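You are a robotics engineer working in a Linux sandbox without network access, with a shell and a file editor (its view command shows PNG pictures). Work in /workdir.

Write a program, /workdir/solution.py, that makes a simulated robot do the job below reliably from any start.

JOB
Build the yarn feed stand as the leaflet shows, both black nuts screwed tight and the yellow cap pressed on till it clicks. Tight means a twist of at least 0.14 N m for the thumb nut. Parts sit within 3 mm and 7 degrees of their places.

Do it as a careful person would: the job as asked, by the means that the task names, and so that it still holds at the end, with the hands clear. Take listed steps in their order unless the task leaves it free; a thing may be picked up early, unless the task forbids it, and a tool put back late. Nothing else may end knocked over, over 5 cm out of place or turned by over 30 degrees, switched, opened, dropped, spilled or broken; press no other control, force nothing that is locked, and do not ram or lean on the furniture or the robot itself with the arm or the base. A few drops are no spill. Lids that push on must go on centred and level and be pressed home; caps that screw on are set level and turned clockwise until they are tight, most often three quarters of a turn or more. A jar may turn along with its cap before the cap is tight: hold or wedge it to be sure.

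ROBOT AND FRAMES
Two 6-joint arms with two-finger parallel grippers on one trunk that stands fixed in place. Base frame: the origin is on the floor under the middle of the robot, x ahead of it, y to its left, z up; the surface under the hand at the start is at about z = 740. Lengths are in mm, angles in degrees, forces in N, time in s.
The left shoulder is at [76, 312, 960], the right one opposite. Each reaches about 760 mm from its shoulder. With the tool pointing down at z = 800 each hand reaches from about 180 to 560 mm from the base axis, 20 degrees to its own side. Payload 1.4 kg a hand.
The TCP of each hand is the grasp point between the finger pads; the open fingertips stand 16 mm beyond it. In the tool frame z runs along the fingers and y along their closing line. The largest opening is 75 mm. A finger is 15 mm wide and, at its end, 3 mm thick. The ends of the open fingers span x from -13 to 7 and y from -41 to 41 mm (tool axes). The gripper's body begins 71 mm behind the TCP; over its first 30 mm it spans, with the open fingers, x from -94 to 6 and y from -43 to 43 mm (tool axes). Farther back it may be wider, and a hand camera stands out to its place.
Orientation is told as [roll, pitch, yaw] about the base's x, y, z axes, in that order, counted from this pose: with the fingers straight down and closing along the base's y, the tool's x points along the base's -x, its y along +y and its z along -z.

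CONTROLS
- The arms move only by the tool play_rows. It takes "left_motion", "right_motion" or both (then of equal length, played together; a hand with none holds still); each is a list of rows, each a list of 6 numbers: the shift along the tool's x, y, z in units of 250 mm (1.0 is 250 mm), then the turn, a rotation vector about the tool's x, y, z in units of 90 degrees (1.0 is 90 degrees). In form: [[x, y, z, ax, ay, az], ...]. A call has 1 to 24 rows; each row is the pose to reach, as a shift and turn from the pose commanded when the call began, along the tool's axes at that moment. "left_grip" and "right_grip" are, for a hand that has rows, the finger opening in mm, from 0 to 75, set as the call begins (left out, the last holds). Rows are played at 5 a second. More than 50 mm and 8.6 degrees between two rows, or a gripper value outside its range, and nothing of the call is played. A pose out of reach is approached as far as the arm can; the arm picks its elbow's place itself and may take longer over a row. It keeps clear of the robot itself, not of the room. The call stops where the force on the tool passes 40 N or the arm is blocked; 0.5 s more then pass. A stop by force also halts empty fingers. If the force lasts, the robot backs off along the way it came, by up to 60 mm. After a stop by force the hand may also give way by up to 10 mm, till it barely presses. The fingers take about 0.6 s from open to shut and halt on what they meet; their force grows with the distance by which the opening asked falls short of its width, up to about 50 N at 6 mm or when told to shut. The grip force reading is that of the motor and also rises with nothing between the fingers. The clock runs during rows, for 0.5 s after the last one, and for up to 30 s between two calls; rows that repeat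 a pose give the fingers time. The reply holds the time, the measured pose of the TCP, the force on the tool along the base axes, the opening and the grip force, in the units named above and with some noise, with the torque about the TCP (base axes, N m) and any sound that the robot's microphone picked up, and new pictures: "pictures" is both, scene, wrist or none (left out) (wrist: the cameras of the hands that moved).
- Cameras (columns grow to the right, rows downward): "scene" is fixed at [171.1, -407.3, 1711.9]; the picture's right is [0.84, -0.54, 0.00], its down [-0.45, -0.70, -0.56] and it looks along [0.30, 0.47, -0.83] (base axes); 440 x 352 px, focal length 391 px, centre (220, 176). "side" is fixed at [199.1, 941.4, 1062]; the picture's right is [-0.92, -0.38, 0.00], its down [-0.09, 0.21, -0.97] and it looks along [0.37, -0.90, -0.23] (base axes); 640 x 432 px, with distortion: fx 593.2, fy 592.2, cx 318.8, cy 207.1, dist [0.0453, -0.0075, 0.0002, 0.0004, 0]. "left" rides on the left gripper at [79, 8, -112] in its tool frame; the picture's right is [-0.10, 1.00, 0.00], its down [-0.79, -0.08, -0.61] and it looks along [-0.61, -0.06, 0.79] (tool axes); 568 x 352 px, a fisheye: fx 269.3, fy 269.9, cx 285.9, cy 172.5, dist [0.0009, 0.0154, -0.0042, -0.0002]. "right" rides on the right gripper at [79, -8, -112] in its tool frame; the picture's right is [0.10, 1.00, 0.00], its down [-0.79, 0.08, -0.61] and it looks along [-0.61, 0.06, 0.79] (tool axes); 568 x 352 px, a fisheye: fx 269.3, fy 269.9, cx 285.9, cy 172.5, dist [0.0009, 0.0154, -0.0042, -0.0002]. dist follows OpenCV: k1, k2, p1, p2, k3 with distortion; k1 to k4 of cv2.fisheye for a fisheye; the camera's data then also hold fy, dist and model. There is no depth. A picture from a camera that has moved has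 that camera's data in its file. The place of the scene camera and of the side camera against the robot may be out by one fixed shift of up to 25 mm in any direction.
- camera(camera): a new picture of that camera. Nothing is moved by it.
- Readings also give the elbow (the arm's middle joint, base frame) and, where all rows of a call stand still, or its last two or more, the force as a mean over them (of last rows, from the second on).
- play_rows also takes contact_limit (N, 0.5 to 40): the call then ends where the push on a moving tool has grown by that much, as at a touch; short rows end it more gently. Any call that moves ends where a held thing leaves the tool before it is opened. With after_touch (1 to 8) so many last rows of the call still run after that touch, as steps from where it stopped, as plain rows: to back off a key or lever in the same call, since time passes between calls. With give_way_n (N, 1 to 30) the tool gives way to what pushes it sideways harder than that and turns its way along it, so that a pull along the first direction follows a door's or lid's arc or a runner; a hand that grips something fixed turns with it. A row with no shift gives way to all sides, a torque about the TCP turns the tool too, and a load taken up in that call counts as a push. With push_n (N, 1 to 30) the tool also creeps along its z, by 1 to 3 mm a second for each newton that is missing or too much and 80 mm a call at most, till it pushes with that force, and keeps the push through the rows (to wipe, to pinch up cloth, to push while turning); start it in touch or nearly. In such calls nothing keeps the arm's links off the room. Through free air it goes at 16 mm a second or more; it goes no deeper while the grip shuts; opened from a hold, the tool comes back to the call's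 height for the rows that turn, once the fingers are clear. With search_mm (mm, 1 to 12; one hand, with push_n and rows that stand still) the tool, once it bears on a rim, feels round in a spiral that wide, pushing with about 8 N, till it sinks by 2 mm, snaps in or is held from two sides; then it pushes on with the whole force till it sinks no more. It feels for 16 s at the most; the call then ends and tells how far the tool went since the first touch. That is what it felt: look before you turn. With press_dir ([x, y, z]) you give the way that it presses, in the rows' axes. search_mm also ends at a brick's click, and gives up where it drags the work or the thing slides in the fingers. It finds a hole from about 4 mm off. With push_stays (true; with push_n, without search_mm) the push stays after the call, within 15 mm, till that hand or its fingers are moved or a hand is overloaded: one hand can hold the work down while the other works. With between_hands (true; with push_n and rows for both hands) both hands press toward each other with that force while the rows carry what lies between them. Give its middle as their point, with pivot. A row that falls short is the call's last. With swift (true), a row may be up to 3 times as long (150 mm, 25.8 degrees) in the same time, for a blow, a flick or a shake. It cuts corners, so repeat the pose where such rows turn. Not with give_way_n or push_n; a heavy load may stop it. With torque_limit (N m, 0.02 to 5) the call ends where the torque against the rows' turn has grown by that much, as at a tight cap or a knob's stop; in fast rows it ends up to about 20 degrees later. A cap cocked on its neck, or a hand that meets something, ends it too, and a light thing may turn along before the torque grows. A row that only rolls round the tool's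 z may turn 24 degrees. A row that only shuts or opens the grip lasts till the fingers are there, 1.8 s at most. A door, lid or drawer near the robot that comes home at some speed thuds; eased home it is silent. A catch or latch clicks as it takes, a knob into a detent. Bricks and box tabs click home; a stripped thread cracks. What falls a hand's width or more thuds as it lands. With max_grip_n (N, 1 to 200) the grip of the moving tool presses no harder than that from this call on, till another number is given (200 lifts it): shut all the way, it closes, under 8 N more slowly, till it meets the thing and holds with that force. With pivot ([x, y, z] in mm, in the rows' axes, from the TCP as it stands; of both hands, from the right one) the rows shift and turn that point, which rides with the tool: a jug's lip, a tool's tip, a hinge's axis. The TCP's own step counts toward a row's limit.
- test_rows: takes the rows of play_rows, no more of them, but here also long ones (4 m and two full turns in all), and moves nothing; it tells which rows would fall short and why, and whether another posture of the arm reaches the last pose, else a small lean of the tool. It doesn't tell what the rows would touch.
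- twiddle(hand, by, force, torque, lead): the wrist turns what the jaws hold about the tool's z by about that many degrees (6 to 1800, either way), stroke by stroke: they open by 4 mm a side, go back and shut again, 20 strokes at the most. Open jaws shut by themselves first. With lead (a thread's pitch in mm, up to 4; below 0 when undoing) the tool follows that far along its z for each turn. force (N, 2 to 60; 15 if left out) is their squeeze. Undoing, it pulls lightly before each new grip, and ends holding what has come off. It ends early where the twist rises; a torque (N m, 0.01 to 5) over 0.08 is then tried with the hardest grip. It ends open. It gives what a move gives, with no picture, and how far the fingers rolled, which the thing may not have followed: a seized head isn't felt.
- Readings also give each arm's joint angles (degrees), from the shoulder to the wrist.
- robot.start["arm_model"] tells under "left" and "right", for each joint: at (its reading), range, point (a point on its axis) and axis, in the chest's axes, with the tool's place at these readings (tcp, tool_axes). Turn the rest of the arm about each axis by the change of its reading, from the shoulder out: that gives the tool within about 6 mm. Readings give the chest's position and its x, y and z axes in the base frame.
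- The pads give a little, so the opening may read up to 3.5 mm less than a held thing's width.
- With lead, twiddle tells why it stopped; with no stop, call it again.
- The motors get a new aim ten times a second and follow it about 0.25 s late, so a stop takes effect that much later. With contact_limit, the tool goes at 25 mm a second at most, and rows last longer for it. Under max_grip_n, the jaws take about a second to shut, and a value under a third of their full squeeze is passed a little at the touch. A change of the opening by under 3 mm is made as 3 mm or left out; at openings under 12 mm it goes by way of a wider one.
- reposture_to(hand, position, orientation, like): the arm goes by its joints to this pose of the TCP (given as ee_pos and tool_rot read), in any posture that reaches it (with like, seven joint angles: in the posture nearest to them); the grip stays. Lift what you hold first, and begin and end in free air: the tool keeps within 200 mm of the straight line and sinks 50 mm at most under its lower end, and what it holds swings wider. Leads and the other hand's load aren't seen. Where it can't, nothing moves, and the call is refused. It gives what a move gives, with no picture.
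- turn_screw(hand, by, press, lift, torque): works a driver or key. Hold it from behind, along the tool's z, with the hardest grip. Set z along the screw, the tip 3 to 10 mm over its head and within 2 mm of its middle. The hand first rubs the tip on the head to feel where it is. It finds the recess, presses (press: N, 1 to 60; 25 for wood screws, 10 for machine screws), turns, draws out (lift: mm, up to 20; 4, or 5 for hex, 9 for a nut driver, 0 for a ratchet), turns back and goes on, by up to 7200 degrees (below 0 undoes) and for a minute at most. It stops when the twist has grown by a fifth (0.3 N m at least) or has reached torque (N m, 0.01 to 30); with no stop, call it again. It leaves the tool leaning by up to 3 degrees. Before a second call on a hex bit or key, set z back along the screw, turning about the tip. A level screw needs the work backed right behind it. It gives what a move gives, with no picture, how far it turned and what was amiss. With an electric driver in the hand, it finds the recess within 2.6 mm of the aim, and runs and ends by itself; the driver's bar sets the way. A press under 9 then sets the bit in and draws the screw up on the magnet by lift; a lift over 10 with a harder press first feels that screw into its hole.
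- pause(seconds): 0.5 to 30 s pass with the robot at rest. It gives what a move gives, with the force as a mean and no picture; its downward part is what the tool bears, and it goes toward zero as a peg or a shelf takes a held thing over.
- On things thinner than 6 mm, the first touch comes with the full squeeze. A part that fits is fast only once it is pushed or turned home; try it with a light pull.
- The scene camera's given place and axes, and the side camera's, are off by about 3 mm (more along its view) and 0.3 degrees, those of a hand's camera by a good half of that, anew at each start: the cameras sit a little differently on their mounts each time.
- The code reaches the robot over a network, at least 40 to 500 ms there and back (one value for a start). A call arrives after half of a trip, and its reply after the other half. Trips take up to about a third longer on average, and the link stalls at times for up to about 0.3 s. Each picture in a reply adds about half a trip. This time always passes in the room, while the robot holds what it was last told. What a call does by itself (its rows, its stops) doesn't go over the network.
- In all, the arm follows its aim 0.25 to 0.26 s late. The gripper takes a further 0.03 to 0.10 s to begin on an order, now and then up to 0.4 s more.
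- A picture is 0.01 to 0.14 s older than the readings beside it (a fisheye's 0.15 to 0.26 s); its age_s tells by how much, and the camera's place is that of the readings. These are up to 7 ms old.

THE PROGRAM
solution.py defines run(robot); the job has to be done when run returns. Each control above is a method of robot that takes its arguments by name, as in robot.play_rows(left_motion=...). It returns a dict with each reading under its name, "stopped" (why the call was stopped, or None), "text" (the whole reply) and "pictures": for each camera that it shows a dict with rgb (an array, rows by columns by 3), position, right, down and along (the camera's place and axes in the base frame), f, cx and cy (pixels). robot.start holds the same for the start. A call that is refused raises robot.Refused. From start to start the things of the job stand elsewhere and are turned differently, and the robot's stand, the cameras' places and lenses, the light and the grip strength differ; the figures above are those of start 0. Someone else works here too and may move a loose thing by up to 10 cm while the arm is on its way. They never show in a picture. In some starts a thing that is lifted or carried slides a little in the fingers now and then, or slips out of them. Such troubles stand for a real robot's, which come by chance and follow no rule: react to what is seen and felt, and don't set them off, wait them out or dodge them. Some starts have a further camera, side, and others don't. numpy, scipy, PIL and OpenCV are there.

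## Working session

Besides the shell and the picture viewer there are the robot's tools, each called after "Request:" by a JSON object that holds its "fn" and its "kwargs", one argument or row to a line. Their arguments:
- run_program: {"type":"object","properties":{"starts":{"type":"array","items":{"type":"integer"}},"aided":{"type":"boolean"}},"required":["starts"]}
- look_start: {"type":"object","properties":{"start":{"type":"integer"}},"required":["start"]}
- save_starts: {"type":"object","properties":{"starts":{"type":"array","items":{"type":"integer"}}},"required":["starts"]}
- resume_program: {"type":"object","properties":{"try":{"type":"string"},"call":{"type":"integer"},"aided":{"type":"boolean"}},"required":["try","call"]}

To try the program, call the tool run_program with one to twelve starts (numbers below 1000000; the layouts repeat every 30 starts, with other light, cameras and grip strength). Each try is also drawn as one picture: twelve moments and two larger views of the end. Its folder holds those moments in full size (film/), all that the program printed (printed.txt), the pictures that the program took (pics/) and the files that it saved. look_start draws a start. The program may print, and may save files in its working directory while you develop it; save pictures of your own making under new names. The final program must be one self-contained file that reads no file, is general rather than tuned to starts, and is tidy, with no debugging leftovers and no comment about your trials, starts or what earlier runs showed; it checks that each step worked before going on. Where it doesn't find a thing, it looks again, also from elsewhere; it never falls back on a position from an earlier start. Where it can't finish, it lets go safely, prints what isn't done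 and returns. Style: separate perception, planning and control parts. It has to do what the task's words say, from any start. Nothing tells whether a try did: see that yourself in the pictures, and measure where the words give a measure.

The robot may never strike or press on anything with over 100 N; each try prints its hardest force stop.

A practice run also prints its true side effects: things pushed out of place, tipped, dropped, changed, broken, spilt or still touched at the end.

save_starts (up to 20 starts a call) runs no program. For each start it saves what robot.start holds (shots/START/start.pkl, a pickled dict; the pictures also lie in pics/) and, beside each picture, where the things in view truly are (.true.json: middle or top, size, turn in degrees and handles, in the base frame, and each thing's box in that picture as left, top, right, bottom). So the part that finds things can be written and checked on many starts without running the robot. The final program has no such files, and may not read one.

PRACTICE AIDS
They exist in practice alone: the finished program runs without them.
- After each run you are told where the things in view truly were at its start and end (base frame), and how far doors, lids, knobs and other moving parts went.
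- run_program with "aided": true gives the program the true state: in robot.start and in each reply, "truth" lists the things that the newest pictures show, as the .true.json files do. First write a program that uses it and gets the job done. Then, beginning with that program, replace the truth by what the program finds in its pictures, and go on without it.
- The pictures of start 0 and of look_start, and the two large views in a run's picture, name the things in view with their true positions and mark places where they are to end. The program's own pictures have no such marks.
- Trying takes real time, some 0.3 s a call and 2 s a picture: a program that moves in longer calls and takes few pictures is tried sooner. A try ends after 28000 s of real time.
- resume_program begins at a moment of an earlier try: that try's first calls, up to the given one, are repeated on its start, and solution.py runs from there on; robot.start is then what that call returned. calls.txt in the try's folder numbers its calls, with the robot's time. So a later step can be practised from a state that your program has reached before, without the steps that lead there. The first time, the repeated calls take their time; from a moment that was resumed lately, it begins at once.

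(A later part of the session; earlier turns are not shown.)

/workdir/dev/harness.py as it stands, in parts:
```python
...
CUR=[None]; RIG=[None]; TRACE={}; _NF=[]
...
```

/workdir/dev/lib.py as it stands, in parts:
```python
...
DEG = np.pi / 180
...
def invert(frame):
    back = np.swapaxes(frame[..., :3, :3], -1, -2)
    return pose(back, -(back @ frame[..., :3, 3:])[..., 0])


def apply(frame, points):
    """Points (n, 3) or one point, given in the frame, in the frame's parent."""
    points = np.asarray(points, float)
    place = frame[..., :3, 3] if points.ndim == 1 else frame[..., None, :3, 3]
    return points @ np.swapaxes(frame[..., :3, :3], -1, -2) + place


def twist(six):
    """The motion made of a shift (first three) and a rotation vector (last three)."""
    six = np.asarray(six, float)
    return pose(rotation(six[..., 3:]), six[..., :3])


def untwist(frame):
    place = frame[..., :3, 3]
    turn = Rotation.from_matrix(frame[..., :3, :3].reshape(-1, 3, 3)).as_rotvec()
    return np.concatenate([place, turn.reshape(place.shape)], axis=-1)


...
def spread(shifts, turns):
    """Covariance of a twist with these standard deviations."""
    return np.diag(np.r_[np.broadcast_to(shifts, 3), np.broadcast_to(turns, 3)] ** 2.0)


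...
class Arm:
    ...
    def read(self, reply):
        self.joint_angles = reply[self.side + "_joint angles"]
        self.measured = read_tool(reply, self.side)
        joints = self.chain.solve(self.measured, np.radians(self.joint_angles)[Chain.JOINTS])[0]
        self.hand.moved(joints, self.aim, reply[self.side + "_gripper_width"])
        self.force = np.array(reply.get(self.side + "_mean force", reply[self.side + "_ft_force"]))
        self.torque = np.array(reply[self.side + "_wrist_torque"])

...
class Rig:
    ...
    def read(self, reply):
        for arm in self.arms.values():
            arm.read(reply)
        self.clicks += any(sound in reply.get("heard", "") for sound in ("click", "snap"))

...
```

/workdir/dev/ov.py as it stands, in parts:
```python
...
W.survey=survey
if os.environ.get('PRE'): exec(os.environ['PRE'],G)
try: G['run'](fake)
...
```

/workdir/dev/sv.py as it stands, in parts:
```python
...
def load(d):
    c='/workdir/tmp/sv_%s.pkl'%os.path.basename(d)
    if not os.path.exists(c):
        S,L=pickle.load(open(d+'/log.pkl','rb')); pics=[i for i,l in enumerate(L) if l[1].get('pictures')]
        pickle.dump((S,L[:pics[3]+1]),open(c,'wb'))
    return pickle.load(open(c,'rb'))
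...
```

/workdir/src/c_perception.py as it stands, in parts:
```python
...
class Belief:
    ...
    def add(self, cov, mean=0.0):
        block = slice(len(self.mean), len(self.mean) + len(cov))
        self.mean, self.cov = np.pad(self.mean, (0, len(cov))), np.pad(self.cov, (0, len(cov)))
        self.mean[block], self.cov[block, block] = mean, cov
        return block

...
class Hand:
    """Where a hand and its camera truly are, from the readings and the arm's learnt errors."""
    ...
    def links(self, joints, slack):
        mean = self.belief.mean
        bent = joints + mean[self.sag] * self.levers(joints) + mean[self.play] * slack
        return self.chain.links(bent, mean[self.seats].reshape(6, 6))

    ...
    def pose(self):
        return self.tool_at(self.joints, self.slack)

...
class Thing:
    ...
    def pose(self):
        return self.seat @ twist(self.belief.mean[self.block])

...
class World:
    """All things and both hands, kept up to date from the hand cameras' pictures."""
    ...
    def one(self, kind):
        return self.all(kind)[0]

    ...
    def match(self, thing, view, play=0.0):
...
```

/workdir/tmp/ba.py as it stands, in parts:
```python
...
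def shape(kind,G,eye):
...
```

```bash
cd /workdir && cat > dev/far.py <<'E'
ADD=float(os.environ.get('ADD',0)) if 'os' in globals() else 0
import os
ADD=float(os.environ.get('ADD',0))
def _f(j): return np.maximum(0,(62*DEG-j[...,2])/(32*DEG))[...,None]**2
def _blk(self):
    if not hasattr(self,'stretch'): self.stretch=self.belief.add(spread(ADD+1e-3,ADD*.1*DEG))
    return self.stretch
def _ta(self,joints,slack=0.0):
    b=_blk(self)
    return self.links(joints, slack)[..., 5, :, :] @ self.chain.tool @ twist(self.belief.mean[self.wobble]+_f(joints)*self.belief.mean[b])
Hand.tool_at=_ta
_sl=Hand.slope
def _s(self):
    b=_blk(self); r=_sl(self); r[:,b]=r[:,self.wobble]*_f(self.joints); return r
Hand.slope=_s
_sv=World.survey
TR={}
for rep in [S0]+[l[2] for l in L0[:ck0-first0]]:
    for t in rep.get('truth') or []:
        if t['name'] in('feed stand base','square mast') or t['name']=='yarn cone' and t['centre'][1]<-100: TR[t['name']]=np.array(t['centre'])
def _svy(self,views):
    for h in self.hands.values(): _blk(h)
    h=self.hands['right']; p0=h.pose
    r=_sv(self,views)
    th=self.one(KIND); off=self.one('base').pose[:2,3]-TR['feed stand base'][:2]
    if th.known: print(CUR[0].r.n,'j3 %.0f'%(h.joints[2]/DEG),r.get(th),'err',(apply(th.pose,th.shape.centre)[:2]-off-TR['square mast' if KIND=='mast' else 'yarn cone'][:2]).round(1),'z %.1f'%th.pose[2,3],'hand moved',(untwist(invert(p0)@h.pose)*[1,1,1,57,57,57]).round(1),'stretch',(self.belief.mean[h.stretch]*[1,1,1,57,57,57]).round(1))
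    return r
World.survey=_svy
E
sed -i "s/^if os.environ.get('PRE'): exec/G.update(S0=S,L0=LOG,ck0=ck,first0=first)\nif os.environ.get('PRE'): exec/" dev/ov.py
ck(){ grep -m1 "checkpoint $2" runs/$1/notes.txt | sed 's/\[\([0-9]*\) .*/\1/'; }
for e in "023_start66 red_cone" "022_start62 red_cone" "023_start70 mast" "021_start50 mast" "021_start51 mast" "023_start85 mast"; do set -- $e; k=${2/_/ }; n=$(ck $1 "$k"); echo == $e $n; for a in 0 6; do ADD=$a PRE="KIND='$k'; exec(open('/workdir/dev/far.py').read())" python3 dev/ov.py $1 $n $((n+11)) 2>&1 | grep " j3 " | head -4; echo; done; done
```

```text
== 023_start66 red_cone 460
464 j3 37 True err [-3.2 -4. ] z 740.2 hand moved [ 0.8 -1.5 -2.6  0.1 -0.3  0.1] stretch [ 0. -0. -0.  0.  0.  0.]
466 j3 30 False err [-3.2 -4. ] z 740.2 hand moved [-1.   0.1 -0.4 -0.  -0.1  0. ] stretch [-0. -0. -0.  0.  0.  0.]
470 j3 42 True err [-4.2 -4. ] z 740.0 hand moved [ 0.3  0.1  0.3  0.1 -0.1  0.2] stretch [-0. -0. -0.  0.  0.  0.]

464 j3 37 True err [-3.1 -4.8] z 740.1 hand moved [ 1.8 -2.8 -4.6  0.3 -0.5  0.6] stretch [ 3.  -4.3 -7.1  0.4 -0.7  0.9]
466 j3 30 True err [-2.8 -4.6] z 740.1 hand moved [ 0.4  7.  -3.4  0.2  0.2 -0.3] stretch [  3.5   1.2 -10.3   0.6  -0.5   0.6]
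470 j3 42 True err [-3.  -4.6] z 740.2 hand moved [-0.6 -1.   3.2  0.   0.1  0.1] stretch [  3.2   0.9 -10.    0.5  -0.4   0.6]

== 022_start62 red_cone 456
460 j3 48 True err [-4.8 -5.5] z 740.1 hand moved [-0.3 -1.1  1.4 -0.1  0.   0.2] stretch [-0. -0.  0.  0.  0.  0.]
462 j3 44 True err [-4.7 -5.5] z 740.1 hand moved [-0.9  2.  -0.4 -0.1 -0.2 -0.1] stretch [-0.  0.  0.  0.  0.  0.]
464 j3 42 True err [-4.6 -5.5] z 740.0 hand moved [-0.2  0.5 -0.6 -0.  -0.2  0. ] stretch [-0.  0.  0.  0.  0.  0.]
466 j3 42 True err [-4.6 -5.5] z 740.1 hand moved [-0.4 -0.1 -0.1 -0.  -0.2  0. ] stretch [-0.  0. -0.  0.  0.  0.]

460 j3 48 True err [-4.7 -5.4] z 740.1 hand moved [-0.  -1.1  0.4  0.4 -0.3  0.4] stretch [ 0.3 -3.4  1.   0.6 -0.4  0.6]
462 j3 44 False err [-4.7 -5.4] z 740.1 hand moved [-0.4  1.6 -0.9 -0.2  0.  -0.1] stretch [-0.9  0.7 -1.4  0.2 -0.4  0.4]

== 023_start70 mast 475
478 j3 48 True err [ 6.5 -3.5] z 747.7 hand moved [-0.1 -0.5  0.6  0.1 -0.1 -0. ] stretch [-0. -0.  0.  0.  0.  0.]

478 j3 48 True err [ 7.  -3.6] z 747.7 hand moved [-0.2 -0.8  1.3  0.1 -0.1 -0. ] stretch [-0.3 -2.4  4.5  0.2 -0.2 -0. ]

== 021_start50 mast 467


== 021_start51 mast 474


== 023_start85 mast 603
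607 j3 52 True err [3.8 4.3] z 746.0 hand moved [ 0.5 -1.8 -1.3  0.1 -0.   0.1] stretch [ 0. -0. -0.  0.  0.  0.]
609 j3 51 True err [3.8 4.3] z 746.0 hand moved [ 0.3  0.1 -1.9  0.  -0.1  0. ] stretch [ 0. -0. -0.  0.  0.  0.]
611 j3 49 True err [3.9 4.4] z 746.0 hand moved [ 0.4 -0.8 -1.5  0.2 -0.1  0.1] stretch [ 0. -0. -0.  0.  0.  0.]
613 j3 48 True err [3.9 4.4] z 746.0 hand moved [ 0.4 -0.1 -1.   0.1 -0.   0. ] stretch [ 0. -0. -0.  0.  0.  0.]

607 j3 52 True err [3.8 4.3] z 746.0 hand moved [ 0.6 -1.8 -1.5  0.1 -0.   0.1] stretch [ 1.8 -5.8 -4.7  0.  -0.   0. ]
609 j3 51 True err [3.8 4.3] z 746.0 hand moved [ 0.5  0.5 -2.   0.  -0.1  0. ] stretch [  3.4  -3.8 -11.7   0.1  -0.1   0.1]
611 j3 49 True err [3.8 4.3] z 746.0 hand moved [ 0.6 -0.8 -1.2  0.3 -0.1  0.1] stretch [  5.4  -6.5 -16.3   0.5  -0.2   0.2]
613 j3 48 True err [3.8 4.3] z 746.0 hand moved [ 0.3  0.2 -0.5  0.1 -0.1  0. ] stretch [  6.5  -5.5 -18.    0.6  -0.3   0.3]
```

```bash
cd /workdir && sed -n '244,290p' runs/023_start70/notes.txt | cut -c1-170; python3 dev/ov.py 023_start70 475 478 480 482 484 >/dev/null 2>&1; python3 - <<'E'
import pickle,numpy as np
np.set_printoptions(precision=1,suppress=True,linewidth=200)
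S,L=pickle.load(open('/workdir/runs/023_start70/log.pkl','rb'))
for i in range(474,488):
    n,k,r=L[i]; print(i+1,np.array(r['right_ee_pos']),np.array(r['right_joint angles']),np.array(r['right_ft_force']),r['right_gripper_width'],[ (t['name'],t['centre']) for t in r.get('truth') or [] if 'mast'==t['name'][-4:] or 'block' in t['name']])
E
```

```text
[475 1128] confirm True [0.55 0.56 0.35] 0.2
[475 1128] checkpoint mast right
[475 1128] plan right mast 80
[478 1139] shifted right mast [-0.4  0.4  1.8 -0.1  6.4  0. ] 0.53 5
[478 1139] TROUBLE a pose is out of the right arm's reach
[482 1145] TROUBLE the mast is out of reach
[484 1148] TROUBLE the mast is out of reach
[486 1151] TROUBLE the mast is out of reach
[488 1154] TROUBLE the mast is out of reach
[490 1156] TROUBLE the mast is out of reach
[492 1159] TROUBLE the mast is out of reach
[494 1162] TROUBLE the mast is out of reach
[494 1162] TROUBLE the mast could not be fitted
475 [ 481.5 -178.9  826.7] [ 0.9 51.9  0.  75.  53.1 55.6 34.7] [-1.7  0.4  0.3] 0.0 [('square mast', [751.0, -62.0, 837.0])]
476 [ 481.7 -178.4  826.5] [ 0.9 52.   0.  75.  53.1 55.6 34.7] [-0.9 -0.2 -0.1] 0.0 [('square mast', [751.0, -62.0, 837.0])]
477 [760.3 -61.9 891.7] [ 19.9  70.8   0.   48.  -17.5  93.8  -4.2] [-6.3 -2.8  0.6] 34.0 [('square mast', [759.0, -59.0, 838.0])]
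478 [760.4 -61.8 891.4] [ 19.9  70.8   0.   47.9 -17.5  93.8  -4.2] [-6.3 -3.2  1.1] 34.0 [('square mast', [759.0, -59.0, 838.0])]
479 [760.4 -61.7 891.5] [ 19.9  70.9   0.   47.9 -17.5  93.8  -4.2] [-5.4 -2.8  1.5] 34.0 [('square mast', [759.0, -59.0, 838.0])]
480 [760.4 -62.4 891.9] [ 19.8  70.7   0.   48.1 -17.6  93.7  -4.1] [-2.4 -0.8  0. ] 34.0 [('square mast', [759.0, -59.0, 838.0])]
481 [760.4 -62.2 891.9] [ 19.8  70.7   0.   48.1 -17.6  93.7  -4.1] [-3.2 -1.2  0.4] 50.0 [('square mast', [759.0, -59.0, 838.0])]
482 [717.  -77.2 887.4] [ 19.9  58.5   0.   72.9 -29.1  93.7  -4.1] [ 5.   1.4 -1.8] 50.0 [('square mast', [759.0, -59.0, 838.0])]
483 [717.  -77.2 887.5] [ 19.9  58.5   0.   72.9 -29.1  93.7  -4.1] [ 5.4  1.3 -3.1] 50.0 [('square mast', [759.0, -59.0, 838.0])]
484 [717.8 -79.1 886.6] [ 19.7  58.6   0.   72.8 -29.   93.7  -4.1] [ 0.5 -0.2  0.3] 50.0 [('square mast', [759.0, -59.0, 838.0])]
485 [717.8 -79.  886.5] [ 19.7  58.6   0.   72.8 -29.   93.7  -4.1] [ 0.   0.  -0.7] 50.0 [('square mast', [759.0, -59.0, 838.0])]
486 [718.1 -79.8 886.3] [ 19.6  58.6   0.   72.8 -28.9  93.7  -4.1] [-1.2 -0.4  0.8] 50.0 [('square mast', [759.0, -59.0, 838.0])]
487 [718.1 -79.8 886.3] [ 19.6  58.6   0.   72.7 -28.9  93.7  -4.1] [-0.8 -0.4  0.1] 50.0 [('square mast', [759.0, -59.0, 838.0])]
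488 [718.1 -79.8 886.4] [ 19.6  58.6   0.   72.7 -28.9  93.7  -4.1] [-1.5 -0.2 -0.2] 50.0 [('square mast', [759.0, -59.0, 838.0])]
```

View /workdir/tmp/m.png

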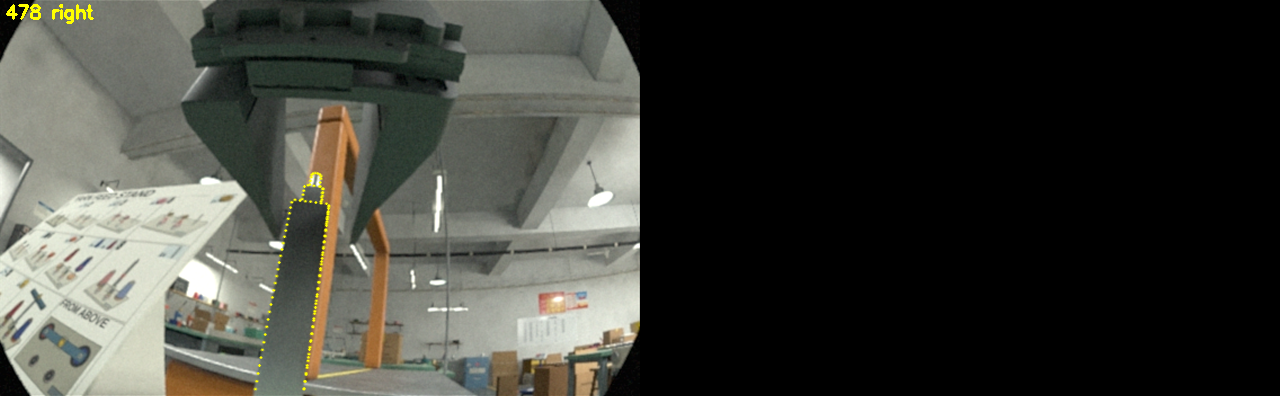

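```bash
cd /workdir && sed -n '205,262p' runs/023_start77/notes.txt | cut -c1-150; python3 - <<'E'
import pickle,numpy as np
np.set_printoptions(precision=1,suppress=True,linewidth=200)
S,L=pickle.load(open('/workdir/runs/023_start77/log.pkl','rb'))
for i in range(432,464):
    n,k,r=L[i]; print(i+1,np.array(r['right_ee_pos']),np.array(r['right_joint angles'])[[0,1,3,4,5,6]],np.array(r['right_ft_force']),r['right_gripper_width'],r.get('heard',''),[ (t['name'][-4:],t['centre']) for t in r.get('truth') or [] if 'mast'==t['name'][-4:] or t['name']=='yarn cone' and t['centre'][1]<0] if k.get('pictures') else '')
E
```

```text
[391 1072]    lower [-0.7  -0.04 45.73] [ 0.37 -0.08  1.68]
[392 1075]    lower [-0.89 -0.24 18.41] [-0.2 -0.2  1.5]
[393 1077]    lower [ 0.39 -0.   -0.47] [-0.35  0.23  2.55]
[397 1084] confirm True [0.21 0.1  0.52] 0.7
[397 1084] checkpoint cone seat right
[397 1084] plan right cone seat 20
[402 1099] take cone seat [ 0.98 -0.34  0.17]
[405 1106]   shut True 52.4 [ 2.47  0.5  16.74]
[410 1119] held cone seat True True [ 2.45  0.33 17.11] 52.4 0.42
[412 1125] shifted left red cone [ 4.  -3.6 -0.   0.   0.   0. ] 0.72 5
[412 1125] held cone seat True True [ 2.44  0.29 17.1 ] 52.4 0.29
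[414 1131]    land [0.86 0.33] 1.9 1.3 [-4.02 -1.78  0.11]
[415 1138]    rub [ 0.   -0.56] 5.9 5.9 [-2.6 -1.6 -0.2]
[416 1140]    lower [-0.03 -0.06 47.41] [-0.75 -0.91  1.14]
[417 1142]    lower [-0.26 -0.53 20.51] [-0.42 -0.07  1.36]
[418 1145]    lower [ 0.7  -0.28  0.  ] [ 0.13 -0.05  3.11]
[422 1152] confirm True [ 0.54 -0.17 -0.02] 1.0
[422 1152] checkpoint red cone right
[422 1152] aside mast [ 650. -350.  740.]
[422 1152] plan right mast 45
[427 1170] take mast [-1.06 -0.94 -0.81]
[429 1173]   shut True 17.5 [85.68 -0.32 87.34]
[437 1190] shifted right base [ 4.5 -0.  -0.1  0.   0.   0.1] 0.69 3
[437 1190] shifted right block [-7.6  9.8 -0.   0.   0.  -0.4] 0.07 1
[437 1190] held mast True True [84.13  0.07 88.59] 17.5 1.25
[439 1198] set down [-1.63  2.21 -0.12] 0.2
[443 1205] aside red cone [ 500. -400.  740.]
[443 1205] plan right red cone 68
[447 1221] take red cone [-3.94 -1.98 -0.77]
[449 1226] take red cone [ 0.11 -0.79 -0.67]
[451 1230]   shut True 21.9 [85.79  0.16 41.91]
[453 1235] STOPPED stopped in row 5 (right hand): the arm was blocked; the commanded pose
[455 1238] TROUBLE the right arm did not finish a move: stopped in row 5 (right hand): the arm was blocked; the commanded pose is now the measured one
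[460 1250] held red cone True True [84.81 -0.13 44.17] 21.9 0.62
[462 1256] held red cone True True [85.06 -0.1  43.57] 21.9 0.51
[463 1260]    land [ 4.35 -2.97] 15.1 15.1 [-1.8 -0.6 -1.2]
[464 1262]    lower [ 3.99 -3.44 20.29] [0.37 0.43 1.02]
[465 1265]    lower [-1.17  0.18  1.37] [-0.46 -0.75  2.7 ]
[469 1272] confirm True [-0.17  0.88  0.03] 0.4
[469 1272] checkpoint blue cone left
[469 1272] plan left blue cone 35
[474 1288] take blue cone [ 2.57 -0.57  1.23]
[476 1294] take blue cone [ 1.5  -2.08 -0.3 ]
[478 1299] take blue cone [ 1.19 -1.29  0.43]
[480 1304]   shut False 43.5 [34.07  0.74 52.31]
[486 1318] held blue cone True True [32.53 -0.11 53.12] 43.5 0.78
[488 1324] held blue cone True True [31.42  0.33 51.96] 43.5 0.35
[489 1329]    land [-0.24 -0.31] 9.7 9.7 [ 1.6 -0.9 -1.3]
[490 1331]    lower [-0.37 -0.73 27.44] [ 3.23 -2.81  0.24]
[491 1334]    lower [0.93 0.27 2.62] [0.36 0.18 2.96]
[495 1340] confirm True [0.37 0.45 0.2 ] 0.3
[495 1340] checkpoint mast right
[495 1340] plan right mast 40
[498 1352] LOST mast [ 649. -350.  740.]
[498 1352] TROUBLE the mast is not where it was
[500 1356] search ['mast'] [ 648.75 -350.3   740.  ]
[502 1360] search ['mast'] [ 670. -400.  740.]
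[504 1364] search ['mast'] [ 670. -240.  740.]
433 [ 651.2 -160.7  909.8] [ 18.9  56.3  45.6  40.5 119.7  36.5] [-6.5 -2.6 -2.4] 17.5  
434 [ 657.2 -158.4  921.1] [ 18.9  56.9  42.5  41.6 119.8  36.5] [-7.2 -3.5 -2.3] 17.5  
435 [ 651.5 -160.5  900.4] [ 18.9  57.4  45.3  40.5 119.8  36.6] [ 6.7  3.5 -0.9] 17.5  
436 [ 650.  -338.6  897.3] [ -8.4  48.   63.9  27.7  65.7 -30.8] [-1.5 -0.1 -0.5] 17.5  
437 [ 650.  -338.5  897.2] [ -8.4  48.   63.9  27.7  65.7 -30.8] [-1.8  0.2 -0.1] 17.5  [('cone', [779.0, -136.0, 785.0]), ('mast', [651.0, -339.0, 856.0])]
438 [ 651.6 -336.6  872.7] [ -8.5  51.4  62.8  27.2  64.8 -30.1] [-3.4 -0.6 -1.2] 17.5  
439 [ 656.8 -336.7  872.4] [ -8.6  51.8  62.8  25.5  64.3 -30.1] [-1.5  0.9  0.7] 17.5  
440 [ 656.9 -336.7  872.9] [ -8.6  51.8  62.8  25.6  64.3 -30.1] [0.7 0.2 0.4] 17.5  
441 [ 656.9 -336.7  873. ] [ -8.6  51.7  62.8  25.6  64.3 -30.1] [ 1.1 -0.5 -0.4] 33.5  
442 [ 635.6 -350.4  893. ] [-10.3  46.1  67.8  27.4  63.4 -31.9] [ 4.6 -1.8  0.2] 33.5  
443 [ 635.5 -350.5  893. ] [-10.3  46.1  67.9  27.4  63.4 -31.9] [ 4.8 -0.4 -0.3] 33.5  [('cone', [779.0, -136.0, 785.0]), ('mast', [656.0, -334.0, 832.0])]
444 [ 764.1 -137.7  894.7] [ 14.   65.9  52.2 -11.4  94.4  -0.5] [-6.5 -0.5  1.5] 44.5  
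445 [ 764.2 -137.6  894.8] [ 14.   65.9  52.1 -11.4  94.4  -0.5] [-5.9 -1.6  0.2] 44.5  [('cone', [779.0, -136.0, 785.0]), ('mast', [656.0, -334.0, 832.0])]
446 [ 767.6 -136.5  859.4] [ 13.1  70.7  49.8 -12.9  90.9   2.1] [ 0.6  0.4 -0.2] 44.5  
447 [ 767.6 -136.6  859.3] [ 13.1  70.7  49.9 -12.9  90.9   2.1] [1.  0.1 0.1] 44.5  [('cone', [779.0, -136.0, 785.0]), ('mast', [656.0, -334.0, 832.0])]
448 [ 765.6 -136.3  855.2] [ 13.1  70.6  50.7 -13.4  90.8   2.2] [-0.1  0.8  0.7] 44.5  
449 [ 765.6 -136.3  855.2] [ 13.1  70.6  50.7 -13.4  90.8   2.2] [-0.9  0.  -0.3] 44.5  [('cone', [778.0, -136.0, 785.0]), ('mast', [656.0, -334.0, 832.0])]
450 [ 765.6 -136.5  855.4] [ 13.1  70.6  50.9 -13.5  90.7   2.2] [-3.7 -0.9 -0.5] 21.9  
451 [ 765.6 -136.5  855.3] [ 13.1  70.6  50.8 -13.5  90.7   2.2] [-4.1 -0.2 -0.7] 21.9  [('cone', [779.0, -137.0, 785.0]), ('mast', [656.0, -334.0, 832.0])]
452 [ 762.3 -137.2  860.5] [ 13.1  69.4  50.7 -10.6  90.7   2.2] [ 1.8  0.2 -2.2] 21.9  
453 [ 763.3 -135.4  866.9] [ 13.2  68.9  50.6 -10.6  90.7   2.2] [ 1.3  0.5 -1.1] 21.9  
454 [ 763.2 -135.4  866.5] [ 13.2  68.9  50.6 -10.6  90.7   2.2] [ 1.1 -0.3 -0.6] 21.9  
455 [ 763.1 -135.4  866.2] [ 13.2  69.   50.6 -10.6  90.7   2.3] [-0.7  0.   0.1] 21.9  
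456 [ 763.1 -135.4  866.1] [ 13.2  69.   50.6 -10.6  90.7   2.3] [-0.7  0.  -0.7] 21.9  
457 [ 763.1 -135.4  866. ] [ 13.2  69.   50.6 -10.6  90.7   2.3] [ 0.1  0.  -0.5] 21.9  
458 [532.5 117.  957.7] [ 42.1  37.7  89.1 -19.8  93.    1.3] [-0.6  0.1  0.6] 21.9  
459 [532.5 116.9 957.4] [ 42.1  37.7  89.1 -19.8  93.    1.3] [-0.7 -0.4  0.3] 21.9  
460 [532.5 116.9 957.2] [ 42.1  37.7  89.1 -19.8  93.    1.3] [-0.6 -0.2  0.4] 21.9  [('mast', [656.0, -334.0, 832.0])]
461 [537.1 117.1 936. ] [ 41.3  40.4  89.  -21.6  91.3   2.4] [-0.7 -0.4  0.2] 21.9  
462 [537.2 117.1 936. ] [ 41.3  40.4  89.  -21.6  91.2   2.4] [-0.9 -0.7  0.2] 21.9  [('mast', [656.0, -334.0, 832.0])]
463 [535.1 115.4 919.6] [ 41.3  41.6  91.  -24.6  91.4   2.8] [-1.8 -0.6 -1.2] 21.9  
464 [533.9 116.9 901.3] [ 41.5  43.7  92.  -27.6  91.4   2.7] [ 0.  -0.3  1. ] 21.9  
```

```bash
cd /workdir && python3 - <<'E'
import pickle,numpy as np
np.set_printoptions(precision=1,suppress=True,linewidth=200)
S,L=pickle.load(open('/workdir/runs/023_start77/log.pkl','rb'))
for i in range(464,500):
    n,k,r=L[i]
    if 'right_motion' in k: print(i+1,len(k['right_motion']),np.array(r['right_ee_pos']),np.array(r['right_joint angles'])[[0,1,3,4,5,6]],r['right_gripper_width'],r.get('heard',''),[ (t['name'][-4:],t['centre']) for t in r.get('truth') or [] if 'mast'==t['name'][-4:] or 'base' in t['name']] if k.get('pictures') else '')
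E
cat > tmp/p1.py <<'E'
_sv=World.survey
def _svy(self,views):
    h=self.hands['right']; p0=h.pose
    r=_sv(self,views); T={t['name']:np.array(t['centre']) for t in L0[CUR[0].r.n-1][2].get('truth') or []}
    print(CUR[0].r.n,'q',(h.joints/DEG).round(),'slack',(h.slack/DEG).round(2),'hand moved',(untwist(invert(p0)@h.pose)*[1,1,1,57,57,57]).round(1),[(k,r.get(self.one(k)),(apply(self.one(k).pose,self.one(k).shape.centre)-T[n])[:2].round(1)) for k,n in(('base','feed stand base'),('mast','square mast')) if n in T],self.one('block').pose[:2,3].round(1))
    return r
World.survey=_svy
E
PRE="exec(open('/workdir/tmp/p1.py').read())" python3 dev/ov.py 023_start77 397 429 437 443 445 2>&1 | grep " q "
```

```text
465 7 [535.9 120.3 882.7] [ 41.6  46.8  92.7 -32.8  91.5   2.6] 21.9  
466 4 [535.9 120.3 883.9] [ 41.6  46.7  92.7 -32.8  91.5   2.7] 21.9  
467 2 [536.1 120.1 883.9] [ 41.6  46.7  92.7 -32.8  91.5   2.7] 71.5  
468 6 [513.7 100.6 888.6] [ 41.7  40.6 101.6 -34.7  91.6   2.7] 71.5  
469 2 [513.6 100.5 888.7] [ 41.7  40.6 101.7 -34.7  91.6   2.6] 71.5  [('base', [511.0, 30.0, 779.0]), ('mast', [656.0, -334.0, 832.0])]
470 21 [ 333.4 -301.   969.3] [ -0.1   5.6 100.5  69.3  90.1  -0.1] 71.5  
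485 8 [ 464.4 -214.   846.8] [ 0.8 46.5 74.7 60.1 65.9 18.3] 21.6  
486 2 [ 464.6 -213.3  847. ] [ 0.9 46.5 74.6 60.1 65.9 18.4] 0.0  [('base', [511.0, 30.0, 779.0]), ('mast', [656.0, -334.0, 832.0])]
488 2 [ 465.  -212.8  847.1] [ 0.9 46.6 74.5 60.1 65.9 18.4] 0.0  [('base', [511.0, 30.0, 779.0]), ('mast', [656.0, -334.0, 832.0])]
495 2 [ 465.8 -211.9  847.3] [ 1.1 46.7 74.2 60.1 65.8 18.4] 0.0  [('base', [511.0, 30.0, 779.0]), ('mast', [656.0, -334.0, 832.0])]
497 14 [ 649.6 -338.6  925.9] [ -6.5  45.9  60.6  32.7  72.1 -33.3] 34.0  
498 2 [ 650.9 -338.7  926.7] [ -6.5  45.9  60.6  32.4  72.1 -33.4] 34.0  [('base', [511.0, 30.0, 779.0]), ('mast', [711.0, -423.0, 749.0])]
500 4 [ 651.  -338.   926.2] [ -6.4  46.   60.6  32.3  72.  -33.3] 34.0  
400 q [19. 37. 94. 22. 94. -0.] slack [ 0.15 -0.45 -0.23  0.45 -0.42  0.45] hand moved [-1.   0.4 -0.4 -0.3 -0.2 -0. ] [('base', True, array([  1.6, -11.2])), ('mast', True, array([ -2.8, -16.2]))] [ 657.  -179.2]
402 q [17. 46. 91. 19. 91.  2.] slack [ 0.14 -0.45  0.45  0.18  0.22 -0.17] hand moved [-0.5  0.8  0.1 -0.1 -0.1 -0.1] [('base', True, array([  1.6, -11.2])), ('mast', None, array([ -2.8, -16.2]))] [ 656.9 -179.2]
405 q [18. 47. 91. 19. 91.  2.] slack [ 0.08 -0.45 -0.08  0.01  0.06 -0.01] hand moved [-0.8 -0.1 -0.9 -0.1 -0.3 -0. ] [('base', True, array([  1.6, -11.2])), ('mast', None, array([ -2.8, -16.2]))] [ 657.  -179.3]
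410 q [28. 50. 59. 46. 92.  1.] slack [ 0.18 -0.45  0.45 -0.45 -0.43  0.11] hand moved [-0.5  0.5 -0.6  0.  -0.1  0. ] [('base', True, array([  1.6, -11.2])), ('mast', True, array([ -2.9, -16.2]))] [ 656.9 -179.3]
412 q [27. 53. 58. 46. 91.  2.] slack [ 0.18 -0.45  0.45  0.36  0.41 -0.22] hand moved [ 0.1  0.6  0.  -0.   0.1 -0. ] [('base', True, array([  1.6, -11.2])), ('mast', True, array([ -2.9, -16.3]))] [ 656.9 -179.3]
414 q [27. 52. 61. 42. 90.  2.] slack [ 0.18 -0.45  0.45  0.28  0.24 -0.23] hand moved [-0.5  0.1 -0.4  0.  -0.   0. ] [('base', True, array([  1.6, -11.2])), ('mast', True, array([ -2.9, -16.2]))] [ 656.9 -179.3]
422 q [27. 52. 70. 34. 90.  2.] slack [-0.    0.45  0.11 -0.45  0.07  0.04] hand moved [-0.1  0.2  0.1 -0.1 -0.  -0. ] [('base', True, array([  1.6, -11.2])), ('mast', True, array([ -2.9, -16.3]))] [ 656.9 -179.3]
425 q [ 21.  49.  53.  33. 125.  35.] slack [ 0.12 -0.45  0.45 -0.45 -0.45 -0.16] hand moved [-0.8  1.9 -0.4 -0.3 -0.3  0.2] [('base', None, array([  1.5, -11.3])), ('mast', True, array([ -3.2, -16.4]))] [ 656.6 -179.4]
427 q [ 19.  57.  51.  32. 120.  37.] slack [ 0.14 -0.45  0.45 -0.09  0.17  0.1 ] hand moved [ 0.6 -0.3 -0.9 -0.   0.2  0.1] [('base', None, array([  1.5, -11.3])), ('mast', True, array([ -3.2, -16.4]))] [ 656.7 -179.4]
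429 q [ 19.  57.  51.  32. 120.  36.] slack [ 0.1  -0.45  0.45 -0.15  0.08 -0.03] hand moved [ 0.6  0.1 -0.7  0.  -0.1  0.1] [('base', None, array([  1.5, -11.3])), ('mast', True, array([ -4.3, -15.7]))] [ 656.7 -179.5]
437 q [ -8.  48.  64.  28.  66. -31.] slack [-0.13 -0.45  0.45  0.45  0.45  0.38] hand moved [-1.8  0.2 -1.  -0.3 -0.2  0.3] [('base', True, array([  1.4, -11.4])), ('mast', True, array([ -8.3, -16.7]))] [ 644.6 -182.4]
443 q [-10.  46.  68.  27.  64. -32.] slack [ 0.35  0.45 -0.45 -0.45  0.45  0.38] hand moved [-1.1  1.3  0.9 -0.4 -0.3  0.1] [('base', True, array([  1.7, -11.1])), ('mast', True, array([ -7.1, -16.3]))] [ 645.1 -182. ]
445 q [ 14.  66.  52. -11.  95.  -0.] slack [ 0.05 -0.45  0.45 -0.45 -0.28  0.06] hand moved [ 0.3  1.   0.6 -0.1  0.   0. ] [('base', None, array([  1.7, -11.2])), ('mast', None, array([ -7.2, -16.3]))] [ 645. -182.]
```

View /workdir/tmp/m.png

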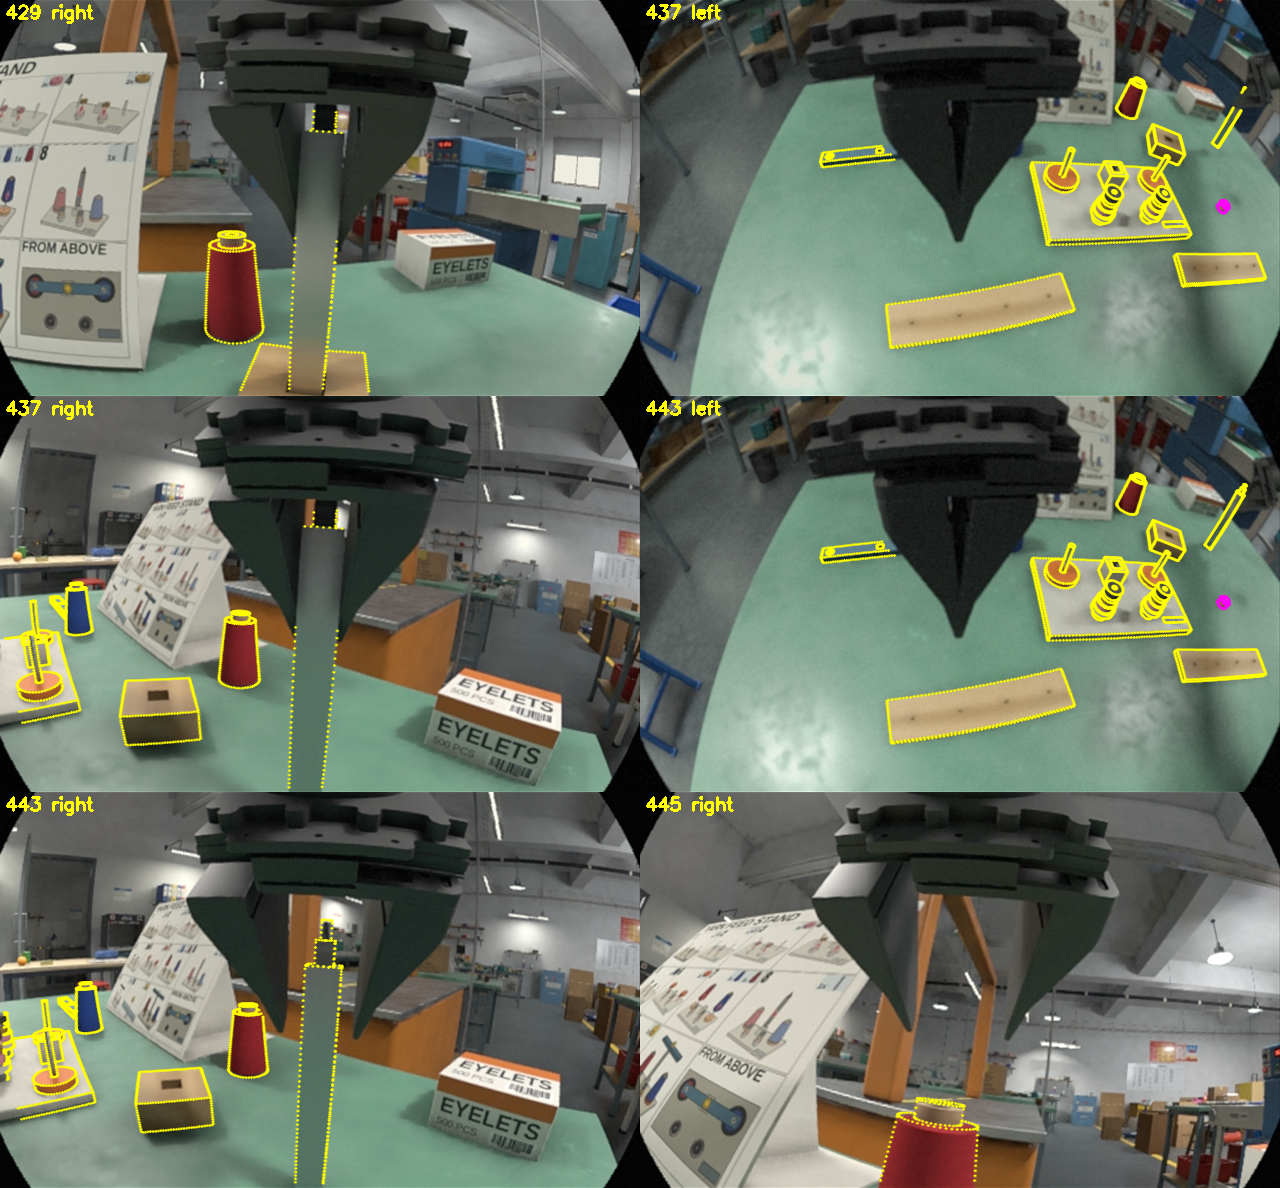

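```bash
cd /workdir && for f in $(grep -l "left the tool" runs/0*/notes.txt); do echo "== $f"; grep -n -B3 -A4 -m2 "left the tool" $f | cut -c1-130 | grep -v "^--" | grep -v TROUBLE; done 2>&1 | head -120
```

```text
== runs/017_start7/notes.txt
23-[59 133] take red cone [2.8  0.93 0.92]
24-[61 137] take red cone [ 1.3  -1.32 -0.08]
25-[63 141]   shut True 43.3 [43.5   0.39 48.46]
27-[69 149] search ['red cone'] [ 657.28 -329.81  740.  ]
28-[71 153] plan right red cone 0.43 45
29-[75 161] take red cone [-1.56 -1.18 -0.63]
30-[77 166] take red cone [-1.6  -0.83  0.23]
== runs/018_start30/notes.txt
244-[466 848]   back [ 3.46 -0.84 -1.64]
245-[468 853] shifted left thumb nut [ 2.4 -1.   1.6 -1.4 -2.3  0. ] 0.71 8 -> 0.88 6
246-[468 853]   nut at 62.05 0.0
247:[470 858] STOPPED stopped in row 12 (left hand): the held thing left the tool; the comma
248-[470 858]   turned 0.01 [12.57 12.12  5.76]
249-[474 865]   back [0.58 1.69 0.5 ]
250-[477 868]   tighten [0.32 0.45]
251-[481 874] confirm True [-0.25  0.08  0.2 ] 0.9
497-[976 1788]   back [ 1.79 -2.21 -2.54]
498-[977 1791]   back [ 0.65 -0.56 -2.05]
499-[978 1792]   nut at 61.26 0.0
500:[980 1798] STOPPED stopped in row 12 (right hand): the held thing left the tool; the comm
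501-[980 1798]   turned 0.01 [-8.03 15.93  5.73]
502-[984 1805]   back [1.36 3.28 1.03]
503-[985 1808]   back [ 0.65  0.3  -1.14]
504-[988 1812]   tighten [0.38 0.42]
== runs/018_start31/notes.txt
156-[299 740]   back [-3.6   1.64 -0.21]
157-[300 743]   back [-1.79 -1.44 -1.78]
158-[301 744]   nut at 61.37 0.0
159:[303 752] STOPPED stopped in row 16 (right hand): the held thing left the tool; the comm
160-[303 752]   turned -0.04 [11.06 13.51  4.82]
161-[306 758]   back [4.81 3.54 2.25]
162-[307 761]   back [1.32 3.49 1.4 ]
163-[308 765]   back [2.09 1.69 1.2 ]
== runs/018_start32/notes.txt
259-[410 992]   back [ 2.13  0.44 -0.41]
260-[421 1008]   tighten [0.09 0.11 0.12 0.12 0.13 0.13 0.14 0.08 0.13 0.14]
261-[424 1014]   back [-1.65  2.12  0.39]
262:[426 1021] STOPPED stopped in row 18 (right hand): the held thing left the tool; the comm
263-[426 1021]   turned 0.01 [13.1  10.17  4.95]
264-[429 1028]   back [1.84 2.36 1.18]
265-[430 1031]   back [1.41 0.36 0.57]
266-[433 1036]   tighten [0.34 0.4 ]
== runs/018_start33/notes.txt
66-[160 416]   tighten [0.06 0.12 0.09 0.1  0.09 0.1  0.13 0.11 0.12 0.12]
67-[163 422]   back [3.28 1.14 3.64]
68-[164 426]   back [0.74 0.88 0.86]
69:[166 432] STOPPED stopped in row 13 (left hand): the held thing left the tool; the comma
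70-[166 432]   turned -0.01 [12.64 17.88  7.79]
71-[170 439]   back [ 7.83  0.5  14.02]
72-[171 443]   back [5.85 0.17 6.12]
73-[172 447]   back [ 6.02 -0.54  6.5 ]
== runs/018_start34/notes.txt
92-[188 412]   back [ 1.93 -0.93 -2.27]
93-[189 413]   nut at 62.01 0.0
94-[191 420]   turned 0.03 [ 9.61 -9.68  1.46]
95:[192 421] STOPPED stopped in row 1 (left hand): the held thing left the tool; the comman
97-[196 427] stroke 25 200
98-[197 429] STOPPED stopped in row 4 (left hand): the force on the tool passed its limit a
100-[201 435] stroke 25 200
== runs/018_start35/notes.txt
62-[135 393]   tighten [ 0.05  0.02  0.06  0.01  0.04  0.03  0.04 -0.01  0.04  0.07]
63-[138 400]   back [2.39 2.62 5.09]
64-[139 403]   back [2.01 0.79 1.52]
65:[141 412] STOPPED stopped in row 21 (left hand): the held thing left the tool; the comma
66-[141 412]   turned 0.01 [15.83 -9.74 -2.02]
67-[144 419]   back [-0.91  0.32 -1.42]
68-[148 425]   tighten [0.23 0.31 0.34]
69-[152 431] confirm True [-0.21 -0.06  0.09] 1.5
== runs/018_start36/notes.txt
144-[203 504] shifted right blue cone [11.   6.9  7.8  0.9 -0.2 -0.1] 0.50 38 -> 0.84 33
145-[203 504] shifted right wax ring [ 6.4  9.6  0.6  0.   0.1 -0.1] 0.42 1 -> 0.84 5
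146-[203 504]   nut at 67.41 9.075712110370514
147:[205 507] STOPPED stopped in row 4 (right hand): the held thing left the tool; the comma
148-[205 507]   turned -0.01 [-14.91  30.26  31.61]
149-[209 513]   back [ -6.18 -11.17 -11.34]
150-[210 516]   back [5.43 1.85 2.18]
151-[211 520]   back [ 2.54  2.24 -3.57]
== runs/018_start37/notes.txt
130-[302 688]   back [1.22 3.79 3.65]
131-[303 691]   back [0.77 0.1  0.37]
132-[304 692]   nut at 60.88 0.0
133:[306 698] STOPPED stopped in row 15 (right hand): the held thing left the tool; the comm
134-[306 698]   turned -0.04 [ 7.95 16.75 -1.96]
135-[309 704]   back [ 2.25  0.76 -0.07]
136-[313 709]   tighten [0.25 0.29 0.32]
137-[317 714] confirm True [ 0.11 -0.02  0.07] 0.8
== runs/018_start38/notes.txt
266-[599 1242]   back [ 0.26 -0.05 -1.31]
267-[610 1258]   tighten [ 0.   -0.04 -0.01  0.02  0.    0.    0.    0.03  0.01  0.01]
268-[613 1264]   back [-0.7   0.4  -2.29]
269:[615 1270] STOPPED stopped in row 13 (right hand): the held thing left the tool; the comm
270-[615 1270]   turned -0.01 [-1.1 18.   6.4]
271-[618 1276]   back [2.61 3.63 1.65]
272-[619 1280]   back [0.39 1.13 0.71]
273-[622 1284]   tighten [0.39 0.33]
== runs/018_start39/notes.txt
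82-[171 388]   back [ 1.63 -0.7  -0.62]
83-[182 403]   tighten [-0.05 -0.05 -0.03 -0.04 -0.04 -0.01 -0.06 -0.04 -0.02 -0.04]
84-[185 409]   back [-1.03  2.87  0.19]
85:[187 415] STOPPED stopped in row 13 (left hand): the held thing left the tool; the comma
86-[187 415]   turned 0.03 [14.71  8.77  5.53]
87-[190 420]   back [3.51 1.59 0.74]
88-[191 424]   back [-0.09 -0.82 -0.84]
89-[194 428]   tighten [0.32 0.43]
159-[355 800]   back [ 1.77 -2.22  1.93]
160-[356 803]   back [ 2.51 -3.87 -0.33]
161-[357 807]   back [-0.16 -3.01 -5.42]
162:[360 818] STOPPED stopped in row 17 (right hand): the held thing left the tool; the comm
163-[360 818]   turned 0.01 [14.42 12.45  2.66]
164-[363 823]   back [1.32 5.26 3.09]
165-[364 827]   back [2.26 2.38 1.83]
166-[365 830]   back [2.   2.06 0.78]
== runs/018_start40/notes.txt
147-[266 524]   back [-2.98 -0.19 -0.75]
148-[267 525] shifted left thumb nut [ 2.1 -0.8  1.7 -0.1 -2.6 -0. ] 0.66 4 -> 0.84 5
149-[267 525]   nut at 62.26 0.0
150:[269 531] STOPPED stopped in row 12 (left hand): the held thing left the tool; the comma
151-[269 531]   turned 0.02 [10.97 11.38  8.05]
152-[272 536]   back [1.75 1.66 0.79]
```

```bash
cd /workdir && python3 - <<'E'
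import pickle,glob,re,numpy as np
np.set_printoptions(precision=0,suppress=True,linewidth=200)
for f in sorted(glob.glob('/workdir/runs/0[12]*/notes.txt')):
    T=open(f).read().split('\n'); step=''; shut=None
    for i,l in enumerate(T):
        if 'checkpoint' in l: step=l.split('checkpoint')[1]
        if '  shut' in l: shut=l
        if 'left the tool' in l and not any('turned' in x for x in T[i:i+3]) and not any(' back ' in x for x in T[i-3:i]):
            n,t=map(int,re.match(r'\[(\d+) (\d+)',l).groups())
            S,L=pickle.load(open(f.replace('notes.txt','log.pkl'),'rb')); side='left' if 'left hand' in l else 'right'
            r=L[n-1][2]
            print(f[14:-10],step,'| shut',shut[:10],'| at',n,t,side,np.array(r[side+'_ee_pos']),r.get('heard',''),'|',[x[:60] for x in T[i+1:i+12] if 'FOUND' in x or 'confirm' in x][:1])
E
grep -h -i -o "slid[^.]*\.\|slip[^.]*\." runs/02[123]*/printed.txt | sort | uniq -c | head
```

```text
017_start7  red cone right | shut [63 141]   | at 65 145 right [ 645. -324.  985.]  | ['[94 202] confirm True [-0.33 -0.56  0.78] 0.2']
018_start34  thumb nut left | shut [17 38]    | at 192 421 left [444.  46. 829.]  | []
021_start49  cone seat left | shut [397 978]  | at 401 987 left [506. 203. 929.]  | ['[407 995] FOUND cone seat [550. 232. 740.]']
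021_start49  cone seat left | shut [397 978]  | at 403 988 left [506. 203. 928.]  | ['[407 995] FOUND cone seat [550. 232. 740.]']
022_start64  brass weight right | shut [126 275]  | at 127 277 right [ 383. -328.  785.]  | ['[133 284] FOUND brass weight [ 375. -322.  748.]']
022_start64  brass weight right | shut [126 275]  | at 129 278 right [ 383. -328.  785.]  | ['[133 284] FOUND brass weight [ 375. -322.  748.]']
022_start65  cone seat right | shut [414 1049] | at 423 1076 right [540. -55. 822.]  | ['[447 1120] FOUND cone seat [447. -92. 753.]']
022_start65  cone seat right | shut [414 1049] | at 425 1078 right [540. -55. 822.]  | ['[447 1120] FOUND cone seat [447. -92. 753.]']
022_start65  cone seat right | shut [414 1049] | at 441 1112 right [466. -98. 966.]  | ['[447 1120] FOUND cone seat [447. -92. 753.]']
022_start65  cone seat right | shut [414 1049] | at 443 1114 right [466. -98. 966.]  | ['[447 1120] FOUND cone seat [447. -92. 753.]']
023_start68  red cone right | shut [414 1026] | at 416 1030 right [ 701. -242.  840.]  | []
023_start68  red cone right | shut [414 1026] | at 418 1032 right [ 701. -241.  839.]  | []
023_start71  brass weight left | shut [111 295]  | at 114 303 left [494. 173. 867.]  | ['[121 314] FOUND brass weight [496. 250. 740.]']
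023_start71  brass weight left | shut [111 295]  | at 116 305 left [494. 172. 867.]  | ['[121 314] FOUND brass weight [496. 250. 740.]']
023_start85  brass weight left | shut [104 251]  | at 107 258 left [468. 325. 841.]  | ['[114 267] FOUND brass weight [481. 400. 740.]']
023_start85  brass weight left | shut [104 251]  | at 109 260 left [468. 325. 841.]  | ['[114 267] FOUND brass weight [481. 400. 740.]']
023_start93  brass weight left | shut [101 228]  | at 103 233 left [470. 234. 852.]  | ['[110 241] FOUND brass weight [416. 325. 740.]']
023_start93  brass weight left | shut [101 228]  | at 105 234 left [470. 234. 852.]  | ['[110 241] FOUND brass weight [416. 325. 740.]']
```

```bash
cd /workdir && python3 dev/ov.py 023_start66 460 464:r 466:r 470:r 472:r > /dev/null 2>&1; sed -n '240,262p' runs/023_start66/notes.txt | cut -c1-140
```

```text
[460 1108] confirm True [-0.04  0.28  0.43] 0.9
[460 1108] checkpoint red cone right
[460 1108] plan right red cone 65
[466 1124] shifted right block [ 8.  -0.9 -0.1  0.   0.   0.7] 0.84 77
[466 1124] LOST red cone [ 765. -236.  740.]
[466 1124] TROUBLE the red cone is not where it was
[468 1126] search ['red cone'] [ 764.55 -236.47  740.  ]
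[470 1132] shifted right block [-8.5  0.5 -0.   0.   0.  -1.4] 0.39 4
[470 1132] FOUND red cone [ 763. -236.  740.]
[470 1132] plan right red cone 65
[474 1142] shifted right block [ 5.3 -1.9 -0.   0.   0.   0.5] 0.85 50
[474 1142] LOST red cone [ 764. -236.  740.]
[474 1142] TROUBLE the red cone is not where it was
[476 1145] search ['red cone'] [ 764.   -236.33  740.  ]
[478 1150] FOUND red cone [ 764. -242.  740.]
[478 1150] plan right red cone 65
[482 1158] take red cone [-1.67 -0.94 -4.05]
[484 1163] shifted right block [ 6.5 -1.4 -0.1  0.   0.   0.1] 0.64 11
[484 1163] LOST red cone [ 765. -241.  740.]
[484 1163] TROUBLE the red cone is not where it was
[486 1166] search ['red cone'] [ 764.54 -241.03  740.  ]
[487 1169] STOPPED stopped in row 10 (right hand): the arm was blocked; the commanded pos
[489 1171] TROUBLE the right arm did not finish a move: stopped in row 10 (right hand): the arm was blocked; the commanded pose is now the m
```

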